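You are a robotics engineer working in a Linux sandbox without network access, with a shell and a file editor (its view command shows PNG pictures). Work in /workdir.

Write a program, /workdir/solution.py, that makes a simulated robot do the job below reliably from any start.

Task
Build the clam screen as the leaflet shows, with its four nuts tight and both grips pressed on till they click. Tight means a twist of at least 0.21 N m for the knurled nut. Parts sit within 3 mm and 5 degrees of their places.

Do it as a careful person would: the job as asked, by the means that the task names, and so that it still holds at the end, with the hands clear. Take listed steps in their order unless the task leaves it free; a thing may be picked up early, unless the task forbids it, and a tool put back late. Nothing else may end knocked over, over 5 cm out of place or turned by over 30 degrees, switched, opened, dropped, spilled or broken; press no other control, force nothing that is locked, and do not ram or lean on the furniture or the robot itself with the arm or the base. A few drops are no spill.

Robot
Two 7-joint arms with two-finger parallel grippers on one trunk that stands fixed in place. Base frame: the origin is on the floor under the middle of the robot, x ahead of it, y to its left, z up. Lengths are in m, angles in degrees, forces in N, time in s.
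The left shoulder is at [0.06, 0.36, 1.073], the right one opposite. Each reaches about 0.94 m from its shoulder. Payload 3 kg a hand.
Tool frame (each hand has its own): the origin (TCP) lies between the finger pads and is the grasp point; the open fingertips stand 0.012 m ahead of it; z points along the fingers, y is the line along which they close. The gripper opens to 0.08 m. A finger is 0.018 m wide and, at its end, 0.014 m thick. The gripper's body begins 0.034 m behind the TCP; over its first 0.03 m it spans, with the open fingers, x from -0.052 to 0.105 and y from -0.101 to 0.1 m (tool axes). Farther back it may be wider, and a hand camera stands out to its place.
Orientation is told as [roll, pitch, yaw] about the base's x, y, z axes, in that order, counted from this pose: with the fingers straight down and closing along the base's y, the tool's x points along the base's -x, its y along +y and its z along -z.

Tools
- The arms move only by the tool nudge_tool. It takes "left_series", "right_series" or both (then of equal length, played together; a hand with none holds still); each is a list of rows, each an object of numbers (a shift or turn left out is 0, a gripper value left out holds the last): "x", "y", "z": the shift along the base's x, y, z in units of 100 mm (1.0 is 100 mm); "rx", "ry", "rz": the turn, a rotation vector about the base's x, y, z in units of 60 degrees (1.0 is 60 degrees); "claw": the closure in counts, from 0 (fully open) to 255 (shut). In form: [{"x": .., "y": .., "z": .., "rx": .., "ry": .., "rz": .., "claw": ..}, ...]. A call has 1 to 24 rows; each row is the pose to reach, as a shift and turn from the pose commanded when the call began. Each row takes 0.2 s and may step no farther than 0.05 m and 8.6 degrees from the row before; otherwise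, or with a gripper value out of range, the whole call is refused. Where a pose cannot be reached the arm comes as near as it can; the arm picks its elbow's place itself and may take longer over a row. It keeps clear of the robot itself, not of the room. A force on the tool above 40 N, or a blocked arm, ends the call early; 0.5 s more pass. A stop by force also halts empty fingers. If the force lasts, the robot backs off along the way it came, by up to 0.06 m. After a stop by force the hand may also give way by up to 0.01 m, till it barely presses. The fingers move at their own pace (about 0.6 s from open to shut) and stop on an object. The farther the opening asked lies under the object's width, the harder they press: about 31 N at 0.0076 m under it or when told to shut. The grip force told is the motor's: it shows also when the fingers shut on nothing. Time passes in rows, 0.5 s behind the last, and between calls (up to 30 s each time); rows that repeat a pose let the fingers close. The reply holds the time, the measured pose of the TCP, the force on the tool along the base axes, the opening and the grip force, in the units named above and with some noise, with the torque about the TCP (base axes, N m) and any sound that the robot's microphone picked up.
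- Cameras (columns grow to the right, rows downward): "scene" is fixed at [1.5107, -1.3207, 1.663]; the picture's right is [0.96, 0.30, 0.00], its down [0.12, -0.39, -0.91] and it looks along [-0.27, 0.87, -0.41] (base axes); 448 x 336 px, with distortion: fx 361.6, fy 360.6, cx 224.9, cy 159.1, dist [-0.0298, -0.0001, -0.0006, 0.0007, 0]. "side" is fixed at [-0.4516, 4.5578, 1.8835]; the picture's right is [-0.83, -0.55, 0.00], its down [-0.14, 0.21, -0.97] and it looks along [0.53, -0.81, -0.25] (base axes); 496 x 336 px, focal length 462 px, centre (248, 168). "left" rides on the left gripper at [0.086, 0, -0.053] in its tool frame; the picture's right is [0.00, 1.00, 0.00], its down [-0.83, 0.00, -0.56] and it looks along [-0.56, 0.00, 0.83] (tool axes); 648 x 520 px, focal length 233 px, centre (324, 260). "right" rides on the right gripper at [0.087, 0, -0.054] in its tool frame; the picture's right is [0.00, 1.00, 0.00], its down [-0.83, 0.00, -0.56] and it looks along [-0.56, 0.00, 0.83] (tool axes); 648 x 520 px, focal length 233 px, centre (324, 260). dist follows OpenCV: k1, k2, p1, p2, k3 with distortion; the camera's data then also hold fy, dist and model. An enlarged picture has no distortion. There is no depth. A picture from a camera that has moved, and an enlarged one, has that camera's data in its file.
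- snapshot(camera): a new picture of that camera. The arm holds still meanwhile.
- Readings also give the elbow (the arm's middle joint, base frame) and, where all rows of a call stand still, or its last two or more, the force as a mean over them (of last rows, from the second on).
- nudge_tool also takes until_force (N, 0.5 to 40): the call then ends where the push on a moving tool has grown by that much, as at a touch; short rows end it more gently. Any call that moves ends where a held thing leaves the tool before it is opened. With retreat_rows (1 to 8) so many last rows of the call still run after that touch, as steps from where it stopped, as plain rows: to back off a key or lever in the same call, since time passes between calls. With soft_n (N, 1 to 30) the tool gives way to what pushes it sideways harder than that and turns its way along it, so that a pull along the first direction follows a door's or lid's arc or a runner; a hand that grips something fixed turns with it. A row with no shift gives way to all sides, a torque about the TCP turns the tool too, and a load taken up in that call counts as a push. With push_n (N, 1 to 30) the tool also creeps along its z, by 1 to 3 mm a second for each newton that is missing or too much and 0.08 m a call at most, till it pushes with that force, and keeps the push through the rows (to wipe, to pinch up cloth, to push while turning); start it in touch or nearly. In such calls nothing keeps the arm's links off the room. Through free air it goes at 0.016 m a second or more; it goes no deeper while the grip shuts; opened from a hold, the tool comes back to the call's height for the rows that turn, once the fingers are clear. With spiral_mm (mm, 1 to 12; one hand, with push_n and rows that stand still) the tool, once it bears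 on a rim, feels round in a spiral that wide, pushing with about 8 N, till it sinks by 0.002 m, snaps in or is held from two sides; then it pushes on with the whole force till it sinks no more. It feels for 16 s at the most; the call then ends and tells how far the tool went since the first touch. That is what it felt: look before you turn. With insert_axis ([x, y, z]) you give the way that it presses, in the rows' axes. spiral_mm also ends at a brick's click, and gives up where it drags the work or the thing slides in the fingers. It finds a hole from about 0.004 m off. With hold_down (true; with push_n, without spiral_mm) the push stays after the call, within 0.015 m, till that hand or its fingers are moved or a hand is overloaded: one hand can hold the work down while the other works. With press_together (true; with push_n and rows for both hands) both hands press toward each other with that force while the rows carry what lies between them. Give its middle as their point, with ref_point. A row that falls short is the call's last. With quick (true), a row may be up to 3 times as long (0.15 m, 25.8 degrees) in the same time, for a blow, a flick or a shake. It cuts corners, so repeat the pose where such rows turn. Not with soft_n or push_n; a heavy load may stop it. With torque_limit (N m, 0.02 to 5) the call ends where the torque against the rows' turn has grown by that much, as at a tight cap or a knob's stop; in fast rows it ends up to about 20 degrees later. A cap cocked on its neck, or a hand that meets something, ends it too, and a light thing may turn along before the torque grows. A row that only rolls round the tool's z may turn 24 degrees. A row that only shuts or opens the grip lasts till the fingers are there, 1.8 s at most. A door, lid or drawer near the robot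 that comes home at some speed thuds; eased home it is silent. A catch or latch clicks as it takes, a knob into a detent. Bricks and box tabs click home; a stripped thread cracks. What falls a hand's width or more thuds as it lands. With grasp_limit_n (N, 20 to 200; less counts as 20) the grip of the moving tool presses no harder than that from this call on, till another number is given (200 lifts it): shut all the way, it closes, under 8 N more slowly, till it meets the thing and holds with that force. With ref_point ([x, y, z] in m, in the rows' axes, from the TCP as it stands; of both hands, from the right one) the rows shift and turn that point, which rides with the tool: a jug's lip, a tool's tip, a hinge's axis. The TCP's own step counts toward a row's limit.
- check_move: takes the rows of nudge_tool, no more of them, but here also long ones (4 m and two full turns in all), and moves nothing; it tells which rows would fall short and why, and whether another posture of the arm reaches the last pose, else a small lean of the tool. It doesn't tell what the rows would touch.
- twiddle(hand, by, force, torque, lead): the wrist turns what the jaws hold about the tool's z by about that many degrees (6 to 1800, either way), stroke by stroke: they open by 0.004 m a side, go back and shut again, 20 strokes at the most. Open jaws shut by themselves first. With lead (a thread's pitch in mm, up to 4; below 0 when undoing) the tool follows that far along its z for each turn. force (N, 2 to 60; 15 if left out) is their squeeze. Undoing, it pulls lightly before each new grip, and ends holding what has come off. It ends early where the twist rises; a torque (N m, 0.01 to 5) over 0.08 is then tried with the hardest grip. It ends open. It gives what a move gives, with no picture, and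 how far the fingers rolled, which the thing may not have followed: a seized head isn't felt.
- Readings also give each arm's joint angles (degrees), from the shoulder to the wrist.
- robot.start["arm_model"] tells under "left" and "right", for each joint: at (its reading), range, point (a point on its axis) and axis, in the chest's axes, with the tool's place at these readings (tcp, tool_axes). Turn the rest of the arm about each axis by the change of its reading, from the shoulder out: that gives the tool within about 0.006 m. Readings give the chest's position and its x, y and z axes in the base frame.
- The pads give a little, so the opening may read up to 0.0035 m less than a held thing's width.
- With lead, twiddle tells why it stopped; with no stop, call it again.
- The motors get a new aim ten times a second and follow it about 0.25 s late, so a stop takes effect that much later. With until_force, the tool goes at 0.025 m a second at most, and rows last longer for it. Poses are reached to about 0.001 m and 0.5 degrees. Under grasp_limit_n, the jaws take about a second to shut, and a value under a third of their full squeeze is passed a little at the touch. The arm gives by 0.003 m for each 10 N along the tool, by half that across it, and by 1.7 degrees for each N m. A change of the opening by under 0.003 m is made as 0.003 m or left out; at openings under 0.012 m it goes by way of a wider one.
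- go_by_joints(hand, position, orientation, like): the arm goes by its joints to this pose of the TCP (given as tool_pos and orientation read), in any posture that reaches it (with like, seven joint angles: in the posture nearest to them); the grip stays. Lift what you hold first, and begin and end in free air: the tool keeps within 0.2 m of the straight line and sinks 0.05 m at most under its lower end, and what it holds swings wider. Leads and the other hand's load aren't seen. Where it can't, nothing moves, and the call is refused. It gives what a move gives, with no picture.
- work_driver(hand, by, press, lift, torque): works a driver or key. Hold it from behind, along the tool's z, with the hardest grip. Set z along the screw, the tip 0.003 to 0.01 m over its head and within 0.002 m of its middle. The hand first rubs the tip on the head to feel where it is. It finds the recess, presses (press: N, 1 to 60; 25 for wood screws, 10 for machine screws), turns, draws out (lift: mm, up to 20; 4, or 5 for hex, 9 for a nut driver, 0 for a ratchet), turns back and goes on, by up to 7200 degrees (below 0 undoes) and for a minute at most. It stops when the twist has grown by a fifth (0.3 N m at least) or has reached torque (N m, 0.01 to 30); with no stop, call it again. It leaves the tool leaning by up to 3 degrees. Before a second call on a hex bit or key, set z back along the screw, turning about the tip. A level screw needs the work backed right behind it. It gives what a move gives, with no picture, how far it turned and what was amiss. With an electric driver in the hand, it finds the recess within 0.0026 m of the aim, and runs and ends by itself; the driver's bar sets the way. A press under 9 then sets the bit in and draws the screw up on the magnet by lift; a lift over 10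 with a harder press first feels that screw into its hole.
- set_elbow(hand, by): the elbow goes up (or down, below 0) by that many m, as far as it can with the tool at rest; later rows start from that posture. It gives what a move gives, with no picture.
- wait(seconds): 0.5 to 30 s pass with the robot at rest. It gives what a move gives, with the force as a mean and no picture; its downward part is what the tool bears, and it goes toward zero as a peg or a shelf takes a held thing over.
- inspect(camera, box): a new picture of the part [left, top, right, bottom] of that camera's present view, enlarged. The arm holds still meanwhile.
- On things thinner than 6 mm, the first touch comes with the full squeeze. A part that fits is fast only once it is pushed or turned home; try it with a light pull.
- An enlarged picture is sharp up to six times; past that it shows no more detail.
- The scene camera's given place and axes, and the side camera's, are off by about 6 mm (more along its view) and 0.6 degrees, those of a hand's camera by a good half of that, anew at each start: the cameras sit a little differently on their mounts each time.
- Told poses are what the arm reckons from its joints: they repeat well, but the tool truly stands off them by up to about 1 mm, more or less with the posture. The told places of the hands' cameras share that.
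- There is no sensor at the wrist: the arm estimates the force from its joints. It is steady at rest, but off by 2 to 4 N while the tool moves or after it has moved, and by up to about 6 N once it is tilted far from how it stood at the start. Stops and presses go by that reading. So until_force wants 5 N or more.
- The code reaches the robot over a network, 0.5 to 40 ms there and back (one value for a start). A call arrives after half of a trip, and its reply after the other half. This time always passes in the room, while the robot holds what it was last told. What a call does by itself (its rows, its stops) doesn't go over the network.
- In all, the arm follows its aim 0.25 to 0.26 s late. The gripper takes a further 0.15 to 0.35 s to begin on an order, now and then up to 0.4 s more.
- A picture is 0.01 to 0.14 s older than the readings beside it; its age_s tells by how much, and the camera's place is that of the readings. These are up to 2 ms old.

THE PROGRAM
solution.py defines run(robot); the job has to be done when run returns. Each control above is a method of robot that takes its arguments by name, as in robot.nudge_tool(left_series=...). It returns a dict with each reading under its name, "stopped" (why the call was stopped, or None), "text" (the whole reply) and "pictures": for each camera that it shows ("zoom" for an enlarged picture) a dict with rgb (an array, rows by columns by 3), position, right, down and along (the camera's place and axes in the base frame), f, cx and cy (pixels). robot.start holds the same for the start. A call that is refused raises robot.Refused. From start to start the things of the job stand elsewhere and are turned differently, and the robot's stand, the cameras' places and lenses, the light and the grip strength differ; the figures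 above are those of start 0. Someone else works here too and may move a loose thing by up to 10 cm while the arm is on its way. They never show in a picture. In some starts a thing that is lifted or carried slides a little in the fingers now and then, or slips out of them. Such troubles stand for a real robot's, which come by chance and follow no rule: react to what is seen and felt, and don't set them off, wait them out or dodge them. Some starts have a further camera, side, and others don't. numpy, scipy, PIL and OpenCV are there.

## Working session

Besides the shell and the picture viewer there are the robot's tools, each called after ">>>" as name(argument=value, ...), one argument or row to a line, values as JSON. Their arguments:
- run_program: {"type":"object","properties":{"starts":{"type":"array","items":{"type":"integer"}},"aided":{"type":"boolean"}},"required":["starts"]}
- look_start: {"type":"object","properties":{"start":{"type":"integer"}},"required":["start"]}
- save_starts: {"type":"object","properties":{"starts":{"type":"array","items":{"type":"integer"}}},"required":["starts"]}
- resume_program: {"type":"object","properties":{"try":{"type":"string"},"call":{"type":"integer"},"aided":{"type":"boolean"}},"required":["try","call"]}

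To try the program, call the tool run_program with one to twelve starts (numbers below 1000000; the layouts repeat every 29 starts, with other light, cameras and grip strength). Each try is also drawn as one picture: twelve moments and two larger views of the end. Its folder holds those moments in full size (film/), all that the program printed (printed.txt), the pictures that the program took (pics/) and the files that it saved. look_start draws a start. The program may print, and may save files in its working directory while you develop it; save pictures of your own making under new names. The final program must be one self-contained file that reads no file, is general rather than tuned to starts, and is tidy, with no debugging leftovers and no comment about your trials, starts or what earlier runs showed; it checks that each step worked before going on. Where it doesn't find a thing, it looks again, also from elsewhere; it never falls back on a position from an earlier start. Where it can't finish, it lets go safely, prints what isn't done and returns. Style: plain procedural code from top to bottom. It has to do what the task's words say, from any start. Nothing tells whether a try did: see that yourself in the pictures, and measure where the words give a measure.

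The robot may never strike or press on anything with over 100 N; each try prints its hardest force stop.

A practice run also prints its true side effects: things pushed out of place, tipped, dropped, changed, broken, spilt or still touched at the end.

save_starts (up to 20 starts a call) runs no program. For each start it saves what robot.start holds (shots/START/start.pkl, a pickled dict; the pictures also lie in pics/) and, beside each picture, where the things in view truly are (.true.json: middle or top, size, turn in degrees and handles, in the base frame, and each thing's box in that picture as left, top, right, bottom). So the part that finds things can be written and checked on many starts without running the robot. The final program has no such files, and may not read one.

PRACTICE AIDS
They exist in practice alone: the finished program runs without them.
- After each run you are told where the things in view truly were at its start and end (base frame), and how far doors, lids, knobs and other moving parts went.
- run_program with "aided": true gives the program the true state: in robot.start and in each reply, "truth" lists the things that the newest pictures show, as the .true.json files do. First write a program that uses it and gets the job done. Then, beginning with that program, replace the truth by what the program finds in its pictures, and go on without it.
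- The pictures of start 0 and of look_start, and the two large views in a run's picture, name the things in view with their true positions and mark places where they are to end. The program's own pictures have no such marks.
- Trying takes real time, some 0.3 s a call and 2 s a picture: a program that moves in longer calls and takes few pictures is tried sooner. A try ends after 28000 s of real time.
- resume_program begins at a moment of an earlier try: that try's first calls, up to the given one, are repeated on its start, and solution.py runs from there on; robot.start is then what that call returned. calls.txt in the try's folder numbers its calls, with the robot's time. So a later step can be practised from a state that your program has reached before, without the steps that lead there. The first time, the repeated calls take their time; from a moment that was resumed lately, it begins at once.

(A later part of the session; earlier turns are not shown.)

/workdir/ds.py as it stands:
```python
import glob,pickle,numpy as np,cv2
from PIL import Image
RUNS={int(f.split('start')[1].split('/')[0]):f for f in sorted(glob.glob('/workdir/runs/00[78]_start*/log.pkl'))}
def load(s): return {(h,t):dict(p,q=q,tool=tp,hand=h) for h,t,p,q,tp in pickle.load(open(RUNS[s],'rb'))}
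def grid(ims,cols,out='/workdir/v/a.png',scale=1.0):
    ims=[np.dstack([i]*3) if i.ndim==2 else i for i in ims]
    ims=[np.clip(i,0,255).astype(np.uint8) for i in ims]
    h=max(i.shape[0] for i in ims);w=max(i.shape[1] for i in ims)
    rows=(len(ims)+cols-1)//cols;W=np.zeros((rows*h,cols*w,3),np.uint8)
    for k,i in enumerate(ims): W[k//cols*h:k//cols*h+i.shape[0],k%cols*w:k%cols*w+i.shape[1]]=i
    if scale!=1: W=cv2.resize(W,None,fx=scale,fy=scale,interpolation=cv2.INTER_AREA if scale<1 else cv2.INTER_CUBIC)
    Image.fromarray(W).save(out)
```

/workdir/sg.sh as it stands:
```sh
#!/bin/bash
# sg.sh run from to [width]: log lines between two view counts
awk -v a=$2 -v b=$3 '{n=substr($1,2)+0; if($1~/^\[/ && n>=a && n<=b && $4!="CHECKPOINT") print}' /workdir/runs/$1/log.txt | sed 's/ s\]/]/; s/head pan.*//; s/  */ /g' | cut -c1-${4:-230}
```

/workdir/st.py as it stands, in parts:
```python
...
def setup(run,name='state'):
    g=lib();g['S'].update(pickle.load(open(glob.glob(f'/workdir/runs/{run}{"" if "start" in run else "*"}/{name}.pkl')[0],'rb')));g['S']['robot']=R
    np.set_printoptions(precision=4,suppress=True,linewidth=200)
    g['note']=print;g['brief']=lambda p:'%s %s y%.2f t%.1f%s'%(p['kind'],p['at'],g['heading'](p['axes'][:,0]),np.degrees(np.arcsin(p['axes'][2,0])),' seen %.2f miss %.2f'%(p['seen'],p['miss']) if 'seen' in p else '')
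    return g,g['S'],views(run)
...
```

```bash
cd /workdir && ./sg.sh 025_start15 79 87 200 | grep -v "lie\|seated"; ./sg.sh 025_start19 21 33 180 | grep -v "lie\|seated"; grep -h settle runs/025_start*/log.txt | awk '{print $4,$5,$6,$7,$8,$9,$10}' | head -20; python3 - <<'EOF'
from st import *
ims=[]
for run,idx,c in (('025_start7',(119,120,121,122),(0.827,-0.644,0.729)),('025_start28',(118,119,124,125),(0.663,0.123,0.729))):
    g,S,V=setup(run)
    for k,i in enumerate(idx):
        cc=np.array(c) if not(run.endswith('7') and k>1) else np.array((0.724,-0.638,0.729))
        x,y=g['project'](V[i],cc).astype(int);ims.append(V[i]['rgb'][max(y-50,0):y+50,max(x-50,0):x+50])
grid(ims,8,scale=1.6)
EOF
```

```text
[79 c307 524s] plan 5.429 left red [0.8527 0.4877 0.7254] y9.95 t-0.4 seen 0.80 miss 1.13 red [0.5764 0.0298 0.7605] y-90.03 t0.0 [ 4. -21. 0.]
[81 c311 530s] take left red [0.8527 0.4877 0.7254] y9.95 t-0.4 seen 0.80 miss 1.13 -> red [0.8512 0.4872 0.7266] y9.79 t-0.7 seen 0.99 miss 0.30 E-0,-0,0 y0 t3 hold [-0.011 0. 0.0168] 0.036 5.391
[81 c314 535s] gripped l [0.8356 0.4838 0.7392] off [ 0.5 -0.6 0.9] F [3.9, 0.4, 2.8] T [-0.16, 0.12, 0.32] w 0.0214 38.3 
[82 c318 543s] held red [0.6207 0.0666 0.8179] y-90.44 t-0.2 seen 0.73 miss 1.40 shift [-16.61 -0.47 7.97] [0.15 0.06 0.36]
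[82 c318 543s] carried red E0,18,1 y0 t3 w 0.0214 38.0
[83 c320 544s] held red [0.5764 0.0162 0.7984] y-90.49 t-0.4 seen 0.51 miss 1.09 shift [-11.94 -0.17 5.42] [0.02 0.25 0.04]
[83 c320 544s] carried red E-0,32,2 y0 t3 w 0.0214 37.8
[83 c320 544s] frame frame [0.6607 0.0296 0.73 ] y89.69 t0.0 seen 0.86 miss 0.84 E0,-1,0 y0 t0 [0.13 0.17 1.42]
[83 c322 547s] entry l [0.577 0.0776 0.7972] off [ 0.8 -0.6 -0.2] F [1.5, -2.1, -3.0] T [0.1, -0.07, 0.13] w 0.0214 37.8 
[83 c324 552s] felt 17.3 [ 0.9 -1.3 -0.2] False
[83 c325 554s] down 14.5 [ 0. -1. -2.7] True
[84 c328 558s] held red [0.6217 0.0853 0.815 ] y-89.13 t-5.0 seen 0.52 miss 0.41 shift [0.48 0.52 4.76] [-0.29 5.29 -0.57]
[84 c328 558s] carried red E-1,33,4 y0 t5 w 0.0213 38.3
[85 c330 560s] held red [0.5771 0.0299 0.7997] y-89.93 t0.5 seen 0.52 miss 0.67 shift [-0.34 0.16 -0.12] [-0.03 -0.13 -0.06]
[85 c330 560s] carried red E-0,34,0 y-0 t2 w 0.0213 38.2
[85 c330 560s] frame frame [0.6609 0.0306 0.73 ] y89.69 t0.0 seen 0.82 miss 0.76 E0,-2,0 y0 t0 [0.32 0.22 2.77]
[85 c332 562s] entry l [0.5766 0.0823 0.7975] off [0.2 0.2 0.3] F [0.8, -3.1, -3.8] T [-0.01, -0.01, 0.12] w 0.0213 37.9 
[85 c334 568s] felt 17.5 [ 0.6 -3.1 -1.3] False
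[85 c335 569s] down 17.0 [-0.5 -4.9 0.2] True
[86 c338 573s] held red [0.6223 0.0902 0.8167] y-90.76 t-3.9 seen 0.49 miss 1.49 shift [2.23 1.79 1.28] [0.22 4.4 0.37]
[86 c338 573s] carried red E-2,33,1 y1 t3 w 0.0213 38.2
[87 c340 575s] held red [0.5762 0.0291 0.7999] y-92.27 t0.4 seen 0.66 miss 0.39 shift [-1.79 1.06 0.23] [0.94 0.27 1.55]
[87 c340 575s] carried red E-3,34,-2 y2 t2 w 0.0213 37.7
[87 c340 575s] frame frame [0.6609 0.0306 0.73 ] y89.69 t0.0 seen 0.00 miss 1.00 E0,-2,0 y0 t0 [ 1.5 1.5 15. ]
[87 c340 575s] TROUBLE the frame is not where it was seen sight_frame < hover < put_in < fill < build
[87 c343 584s] set l [0.8014 0.4733 0.7406] off [0.2 0.2 1.8] F [0.4, -0.4, 2.3] T [-0.15, 0.0, 0.23] w 0.0213 37.3 
[21 c54 104s] take left nut [0.6397 0.0049 0.7286] y-0.00 t-0.0 seen 0.99 miss 0.78 -> nut [0.6393 0.0049 0.729 ] y0.00 t0.0 seen 1.00 miss 0.40 E-0,0,-0 t0 hold [0. 0. 0.0055] 0.0
[21 c57 110s] gripped l [0.6394 0.0042 0.7346] off [ 0.1 -0.7 0.1] F [0.8, -0.7, 1.1] T [0.29, 0.16, 0.36] w 0.0276 27.3 
[21 c61 121s] set l [0.7274 0.3979 0.7347] off [-0.6 -0.1 -0.3] F [0.5, -0.6, 0.8] T [0.35, 0.15, 0.21] w 0.0276 28 
[21 c63 124s] shift right 2.873 nut [ 0.616 -0.548 0.729] y-153.68 t0.0
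[23 c68 134s] take right nut [ 0.5662 -0.0319 0.7285] y-0.00 t-0.0 seen 1.00 miss 0.65 -> nut [ 0.5668 -0.0319 0.729 ] y-0.00 t-0.0 seen 1.00 miss 0.33 X hold [0. 0. 0.0055] 0.042 
[23 c71 140s] gripped r [ 0.5664 -0.0313 0.7348] off [-0.4 0.6 0.3] F [0.0, -2.1, 0.2] T [0.11, -0.12, 0.05] w 0.0272 28.1 
[23 c73 144s] !! nudge_tool stopped in row 8 (right hand): the held thing left the tool; the commanded pose is now the measured one
[23 c73 144s] TROUBLE stopped in row 8 (right hand): the held thing left the tool; the commanded pose is now the measured one travel < carry < set_down < shift_part < bring_frame <
[27 c83 162s] stock frame [ 0.7848 -0.1241 0.7295] y85.77 t-0.1 seen 1.00 miss 0.51 bl bl ba ba ba ba ba ba ba re re nu nu nu nu gr gr ['E-0,0,-0 y0 t0', 'E-1,-0,1 y0 t0', 'E-1,1,0
[27 c83 162s] shift right 2.598 nut [ 0.616 -0.548 0.729] y-18.68 t0.0
[29 c88 181s] take right nut [ 0.5676 -0.1162 0.7285] y-0.00 t-0.0 seen 1.00 miss 0.35 -> nut [ 0.5677 -0.1159 0.729 ] y0.00 t0.0 seen 1.00 miss 0.47 X hold [0. 0. 0.0055] 0.042 1.
[29 c91 186s] gripped r [ 0.5678 -0.1155 0.7343] off [ 0.1 0.4 -0.2] F [-1.3, -0.7, -0.8] T [-0.11, 0.12, 0.06] w 0.0272 27.3 
[29 c95 196s] set r [ 0.616 -0.5476 0.7348] off [-0. 0.4 -0.2] F [-0.6, -0.3, -0.5] T [-0.2, -0.03, 0.17] w 0.0272 28.5 
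[29 c97 199s] shift right 3.124 grip [ 0.668 -0.608 0.7325] y-22.19 t0.0
[31 c101 206s] take right grip [ 0.6249 -0.1167 0.732 ] y-86.46 t-0.1 seen 0.99 miss 0.58 other 1.53 -> grip [ 0.6248 -0.1164 0.732 ] y-86.96 t-0.0 seen 1.00 miss 0.27 other 1.95 E
[31 c104 212s] gripped r [ 0.6256 -0.1166 0.7355] off [ 0.8 -0.2 -0.5] F [0.5, -1.0, 0.1] T [0.0, 0.05, -0.07] w 0.0224 27.7 
[31 c108 222s] set r [ 0.6678 -0.6081 0.7369] off [-0.2 -0.1 -0.1] F [-0.4, -0.1, 0.0] T [-0.08, -0.06, -0.01] w 0.0224 28.4 
[31 c110 225s] shift right 2.45 nut [ 0.694 -0.548 0.729] y73.48 t0.0
[33 c114 233s] take right nut [ 0.597 -0.2101 0.7285] y-0.00 t-0.0 seen 1.00 miss 0.33 -> nut [ 0.5965 -0.2098 0.729 ] y0.00 t0.0 seen 1.00 miss 0.37 X hold [0. 0. 0.0055] 0.042 1.
[33 c117 238s] gripped r [ 0.5966 -0.2098 0.7346] off [0.1 0. 0.1] F [-0.3, -0.4, -0.7] T [-0.13, 0.05, 0.16] w 0.0272 28.3 
[33 c120 247s] set r [ 0.6941 -0.5481 0.7348] off [ 0.1 -0.1 -0.2] F [1.3, -0.1, -1.0] T [-0.27, 0.15, 0.08] w 0.0272 27.6 
[33 c122 250s] TROUBLE a grip cannot be moved shift_part < bring_frame < build
settle left [ 0. 0.2 -9.6] 0.1
settle right [ -0.5 -0.7 -11.2] 0.1414
settle right [-0.4 1.5 -0.6] 0.8061 
settle right [ -0.2 -0.1 -11.5] 0.1414
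settle left [ -0.8 0.2 -12.9] 0.1735
settle right [ -0.8 -0.7 -12.2] 0.1414
settle left [ -0.7 0.7 -11.5] 0.1
settle right [-0.2 0.2 -9.7] 0.1 
settle left [ -0.5 -0.2 -11.2] 0.2449
settle right [0.2 0.7 0.4] 0.8489 
settle right [ -1. -0.3 -11.4] 0.2449
settle left [ -0.5 0.7 -10.1] 0.1733
settle right [ -0.7 -0.4 -12.1] 0.2236
settle left [ -1.1 0.3 -10.6] 0.1
settle right [ -0.9 0.3 -10.5] 0.1
settle left [ 0.1 0.4 -11.3] 0.2828
settle right [ -0.7 0.1 -10.3] 0.245
settle left [ -0.5 0.3 -11.6] 0.245
settle right [ -0.2 -0.6 -11. ]
settle left [-0.3 -0.4 0.2] 0.8062 
```

View /workdir/v/a.png

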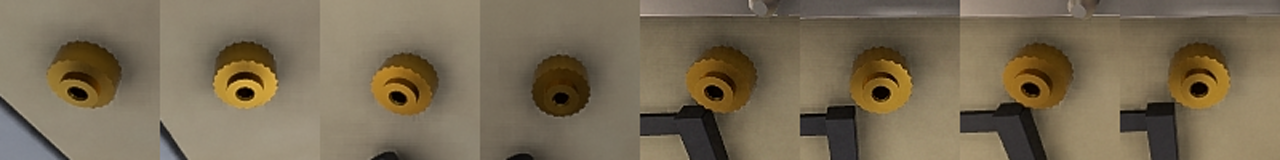

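```bash
cd /workdir && wc -l src/*.py && cat src/00_head.py src/10_arm.py src/20_see.py
```

```text
   34 src/00_head.py
  202 src/10_arm.py
   76 src/20_see.py
  140 src/30_chart.py
  134 src/40_fit.py
  161 src/50_find.py
  254 src/60_plan.py
  311 src/70_handle.py
  250 src/80_build.py
   91 src/90_run.py
 1653 total
"""Builds the clam screen: notched strips, bars, clamp strips, nuts and grips, in that order."""
import math

import cv2
import numpy as np
from scipy import ndimage
from scipy.optimize import least_squares
from scipy.spatial.distance import cdist
from scipy.spatial.transform import Rotation

SIDE = {'left': 1, 'right': -1}
UP = np.array([0., 0., 1.])
TABLE = 0.720

# Length, width and height of the parts as they lie. A part's x runs along it, a grip's towards its bore.
# 'tipped' is a notched strip on its side, with the notches towards its y.
SIZE = {'frame': (0.300, 0.194, 0.020), 'blue': (0.296, 0.022, 0.016), 'tipped': (0.296, 0.016, 0.022),
        'red': (0.296, 0.022, 0.009), 'bar': (0.192, 0.012, 0.012), 'nut': (0.028, 0.028, 0.018), 'grip': (0.060, 0.025, 0.025)}
MATERIAL = {'frame': 'steel', 'blue': 'blue', 'tipped': 'blue', 'red': 'red', 'bar': 'steel', 'nut': 'brass', 'grip': 'dark'}
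NAME = {'blue': 'notched strip', 'tipped': 'notched strip', 'bar': 'bar', 'red': 'clamp strip', 'nut': 'nut', 'grip': 'grip'}
NEEDED = {'blue': 2, 'bar': 7, 'red': 2, 'nut': 4, 'grip': 2}
TIGHT = 0.21

# Posts of the frame, from its middle: place, radius and height of the tip.
STUDS = [(u, v, 0.003, 0.049) for v in (-0.085, 0.085) for u in (0.135, -0.135)]
PEGS = [(u, 0., 0.004, 0.032) for u in (0.138, -0.138)]

S = {}


class Trouble(Exception):
    """A step did not go as planned."""


# ---------------------------------------------------------------- geometry

def turn(vector):
    return Rotation.from_rotvec(vector).as_matrix()


def spin(yaw):
    return turn(UP * math.radians(yaw))


def heading(vector):
    return math.degrees(math.atan2(vector[1], vector[0]))


def towards(yaw):
    return spin(yaw)[:, 0]


def wrap(angle, period=360):
    return (angle + period / 2) % period - period / 2


def unit(vector):
    return vector / np.linalg.norm(vector, axis=-1, keepdims=True)


def angle_between(axes, other):
    return np.degrees(np.arccos(np.clip(((axes * other).sum((-2, -1)) - 1) / 2, -1, 1)))


def at_height(point, z):
    return np.array([point[0], point[1], z])


def tool(side, pitch=0., roll=0.):
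    """Tool axes with the camera towards the heading `side`; pitch lifts the camera, roll leans sideways."""
    return (spin(side) @ turn([math.radians(roll), 0, 0]) @ turn([0, -math.radians(pitch), 0])
            @ np.diag([1., -1., -1.]))


def bearing(hand, point):
    return heading([point[0] - 0.06, point[1] - 0.36 * SIDE[hand]])


def split(hand, point, axes):
    """Lean vector and camera heading of a pose, the heading unwrapped within the wrist's range."""
    normal = np.cross(-UP, axes[:, 2])
    size = np.linalg.norm(normal)
    lean = normal / max(size, 1e-9) * math.atan2(size, -axes[2, 2])
    middle = bearing(hand, point) + 135 * SIDE[hand]
    return lean, middle + wrap(heading((turn(-lean) @ axes)[:, 0]) - middle)


# ---------------------------------------------------------------- arm model

def forward(hand, joints):
    start = S['robot'].start
    model = start['arm_model'][hand]
    axes = np.tile(np.eye(3), (len(joints), 1, 1))
    shift = np.tile(start['chest position'], (len(joints), 1))
    lines, points = [], []
    for j in range(7):
        line, point = unit(np.array(model['axis'][j])), np.array(model['point'][j])
        lines.append(axes @ line)
        points.append(axes @ point + shift)
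        axes = axes @ turn(np.radians(joints[:, j] - model['at'][j])[:, None] * line)
        shift = points[-1] - axes @ point
    tcp = axes @ np.array(model['tcp']) + shift
    lines, points = np.stack(lines, 2), np.stack(points, 2)
    jacobian = np.concatenate([np.cross(lines, tcp[:, :, None] - points, axis=1), 0.2 * lines], 1)
    return tcp, axes @ np.array(model['tool_axes']).T, jacobian


def postures(hand, poses):
    """Joint angles for each pose, and the degrees left to the nearest limit (negative: out of reach)."""
    goal, goal_axes = np.array([p for p, _ in poses]), np.array([r for _, r in poses])
    low, high = np.array(S['robot'].start['arm_model'][hand]['range'], float).T
    low[3] = 30
    rest = np.array([[-bearing(hand, p) * SIDE[hand], 25, 0, 105, 0, 45,
                      (split(hand, p, r)[1] - bearing(hand, p)) * SIDE[hand] - 180] for p, r in poses])
    joints = rest.copy()
    for i in range(60):
        tcp, axes, jacobian = forward(hand, joints)
        twist = Rotation.from_matrix(goal_axes @ axes.transpose(0, 2, 1)).as_rotvec()
        error = np.concatenate([goal - tcp, 0.2 * twist], 1)
        back = jacobian.transpose(0, 2, 1)
        inverse = back @ np.linalg.inv(jacobian @ back + 4e-4 * np.eye(6))
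        inward = np.clip(low + 25 - joints, 0, None) - np.clip(joints - high + 25, 0, None)
        pull = np.radians((rest - joints) * [0, 0, 0.1, 0, 0.03, 0, 0] + 0.3 * inward)[:, :, None] * (i < 45)
        step = np.degrees(inverse @ (error[:, :, None] - jacobian @ pull) + pull)[:, :, 0]
        joints = np.clip(joints + step / np.maximum(1, np.abs(step).max(1, keepdims=True) / 12), low, high)
    miss = np.linalg.norm(error, axis=1)
    return joints, np.where(miss < 0.001, np.minimum(joints - low, high - joints).min(1), -1000 * miss)


# ---------------------------------------------------------------- motion

def act(name, **arguments):
    reply = getattr(S['robot'], name)(**arguments)
    if 'left_tool_pos' in reply:
        S['reading'] = reply
        S['sounds'] += ' '.join(line for line in reply['text'].splitlines() if line.startswith('heard'))
    watch(name, reply)  #D
    return reply


def reading(hand, name):
    return np.array(S['reading'][hand + '_' + name])


def pose(hand):
    axes = Rotation.from_euler('xyz', reading(hand, 'orientation'), degrees=True).as_matrix() @ tool(180)
    return reading(hand, 'tool_pos') - UP * S['sag'][hand], axes


def claw_for(width):
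    return float(np.clip(255 * (1 - width / 0.08), 0, 255))


def play(series, width=None, **options):
    """Runs each hand through its poses, one a row; returns the reply of the last call."""
    for first in range(0, max(map(len, series.values())), 20):
        rows = {}
        for hand, poses in series.items():
            origin, start = S['aim'][hand]
            steps = [[*(point - origin) * 10, *Rotation.from_matrix(axes @ start.T).as_rotvec(degrees=True) / 60]
                     + ([] if width is None else [claw_for(width)]) for point, axes in poses[first:first + 20]]
            rows[hand + '_series'] = [dict(zip(('x', 'y', 'z', 'rx', 'ry', 'rz', 'claw'), map(float, s))) for s in steps]
        reply = act('nudge_tool', **rows, **options)
        short = 'out of reach' in reply['text']
        yielded = reply['stopped'] or short or 'push_n' in options or 'soft_n' in options
        for hand, poses in series.items():
            S['aim'][hand] = pose(hand) if yielded else poses[first:first + 20][-1]
        if short:
            raise Trouble('an arm fell short')
        if reply['stopped']:
            break
    return reply


def path(hand, start, goal, step):
    (origin, origin_axes), (point, axes) = start, goal
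    lean0, side0 = split(hand, origin, origin_axes)
    lean1, side1 = split(hand, point, axes)
    angle = abs(side1 - side0) + np.degrees(np.linalg.norm(lean1 - lean0))
    count = max(1, math.ceil(max(np.linalg.norm(point - origin) / step, angle / 8.4)))
    return [(origin + (point - origin) * t, turn(lean0 + (lean1 - lean0) * t) @ tool(side0 + (side1 - side0) * t))
            for t in np.arange(1, count + 1) / count]


def advance(hand, point=None, axes=None, width=None, step=0.04, **options):
    """Straight move; returns why it stopped early, or None."""
    point = S['aim'][hand][0] if point is None else np.array(point, float)
    poses = path(hand, S['aim'][hand], (point, S['aim'][hand][1] if axes is None else axes), step)
    return play({hand: poses + poses[-1:]}, width, **options)['stopped']


def move(hand, *goal, **options):
    stopped = advance(hand, *goal, **options)
    if stopped:
        raise Trouble(stopped)


def settle(hand):
    """In free air, makes up for what pushes and stops have left between the hand and its aim."""
    goal, measured = S['aim'][hand], pose(hand)
    if np.linalg.norm(measured[0] - goal[0]) > 0.0018 or angle_between(measured[1], goal[1]) > 0.8:
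        note('settle', hand, ((measured[0] - goal[0]) * 1000).round(1), angle_between(measured[1], goal[1]))  #D
        S['aim'][hand] = measured
        move(hand, *goal)


def unwind(hand):
    """Turns the open hand about its fingers till the last joint is well inside its range."""
    point, axes = S['aim'][hand]
    joint = reading(hand, 'joint angles')[6]
    excess = (joint - np.clip(joint, -135, 45)) * SIDE[hand]
    if abs(excess) > 1:
        play({hand: [(point, axes @ spin(yaw)) for yaw in np.linspace(0, excess, 6)[1:]]})


def set_jaws(hand, width):
    """Opens or shuts the fingers, once more if a force halts them; returns the opening reached."""
    for _ in range(2):
        if not play({hand: [S['aim'][hand]] * 4}, width)['stopped']:
            break
    return float(reading(hand, 'gripper_width'))


def repose(hand, point, axes):
    """Goes to a pose in free air by the joints, into the model's own posture."""
    joints = postures(hand, [(point, axes)])[0][0]
    angles = Rotation.from_matrix(axes @ tool(180).T).as_euler('xyz', degrees=True)
    try:
        act('go_by_joints', hand=hand, position=(point + UP * S['sag'][hand]).tolist(), orientation=angles.tolist(),
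            like=joints.tolist())
    except S['robot'].Refused:
        return False
    S['aim'][hand] = pose(hand)
    return True


# ---------------------------------------------------------------- cameras

EYE = np.array([0.0865, 0, -0.0535])
CAMERA = np.array([[0, -0.8267, -0.5627], [1, 0, 0], [0, -0.5627, 0.8267]])


def mounted(view, error=None):
    """The view with its camera's pose: that of the tool, put right by the mount's shift and turn and by the arm's sag."""
    error = np.r_[S['mount'][view['hand']], S['sag'][view['hand']]] if error is None else error
    point, axes = view['told'][0] - UP * error[6], view['told'][1]
    return dict(view, tool=(point, axes), eye=point + axes @ (EYE + error[:3]), axes=axes @ CAMERA @ turn(error[3:6]), layers={})


def project(view, points):
    local = (points - view['eye']) @ view['axes']
    return local[..., :2] / np.maximum(local[..., 2:], 1e-3) * view['f'] + [view['cx'], view['cy']]


def on_plane(view, pixels, z):
    flat = (np.asarray(pixels, float) - [view['cx'], view['cy']]) / view['f']
    ray = np.concatenate([flat, np.ones_like(flat[..., :1])], -1) @ view['axes'].T
    return view['eye'] + ray * (z - view['eye'][2]) / np.minimum(ray[..., 2:], -1e-6)


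def sample(view, image, points):
    pixels = (project(view, points) - 0.5).astype(np.float32)
    return cv2.remap(image, pixels[..., 0], pixels[..., 1], cv2.INTER_LINEAR, borderMode=cv2.BORDER_REPLICATE)


def look(hand):
    picture = act('snapshot', camera=hand)['pictures'][hand]
    view = mounted(dict(picture, hand=hand, told=(reading(hand, 'tool_pos'), pose(hand)[1]), width=float(reading(hand, 'gripper_width'))))
    keep(view)  #D
    return view


def eye_pose(point, axes, distance, pixel=(324, 260)):
    """TCP pose that shows a point at the given pixel and distance."""
    ray = CAMERA @ unit(np.array([pixel[0] - 324, pixel[1] - 260, 233.]))
    return point - axes @ (EYE + ray * distance), axes


def hole_at(view, guess, span, radius=0.0037):
    """Middle of the dark hole within `span` of the guess, on the guess's level, or None."""
    ticks = np.arange(-span - 0.008, span + 0.0081, 0.00025)
    grid = guess + np.stack(np.broadcast_arrays(ticks[:, None], ticks[None], 0.), -1)
    image = view['rgb'].max(2).astype(np.float32)
    patch = sample(view, image, grid)
    reach = np.hypot(*np.mgrid[-28:29, -28:29]) * 0.00025
    core, rim = (cv2.filter2D(patch, -1, k / k.sum()) for k in
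                 (reach < radius - 0.0003, (reach > radius + 0.0007) & (reach < 0.007)))
    depth = (1 - core / np.maximum(rim, 1))[32:-32, 32:-32]
    if depth.max() < 0.3:
        return None
    middle = grid[32:-32, 32:-32].reshape(-1, 3)[depth.argmax()]
    spokes = np.array([towards(a) for a in np.arange(32) * 11.25])
    radii, each = np.arange(0.001, 0.0071, 0.0001), np.arange(32)
    terms = np.c_[spokes[:, :2], np.ones(32)]
    for _ in range(3):
        profile = sample(view, image, middle + spokes[:, None] * radii[:, None])
        level = (np.median(profile[:, -12:], axis=1) + np.percentile(profile[:, :15], 30)) / 2
        dark = profile < level[:, None]
        good = dark.any(1) & ~dark[:, -1]
        if good.sum() < 20:
            return None
        last = np.minimum(len(radii) - 1 - dark[:, ::-1].argmax(1), len(radii) - 2)
        rise = np.maximum(profile[each, last + 1] - profile[each, last], 1e-3)
        edge, weight = radii[last] + 0.0001 * (level - profile[each, last]) / rise, good * 1.
        for _ in range(4):
            circle = np.linalg.lstsq(terms * weight[:, None], edge * weight, rcond=None)[0]
            miss = edge - terms @ circle
            weight = good / np.sqrt(1 + (miss / 0.0002) ** 4)
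        middle = middle + [circle[0], circle[1], 0]
    return middle if abs(circle[2] - radius + 0.0002) < 0.0009 and np.median(np.abs(miss)) < 0.0003 else None
```

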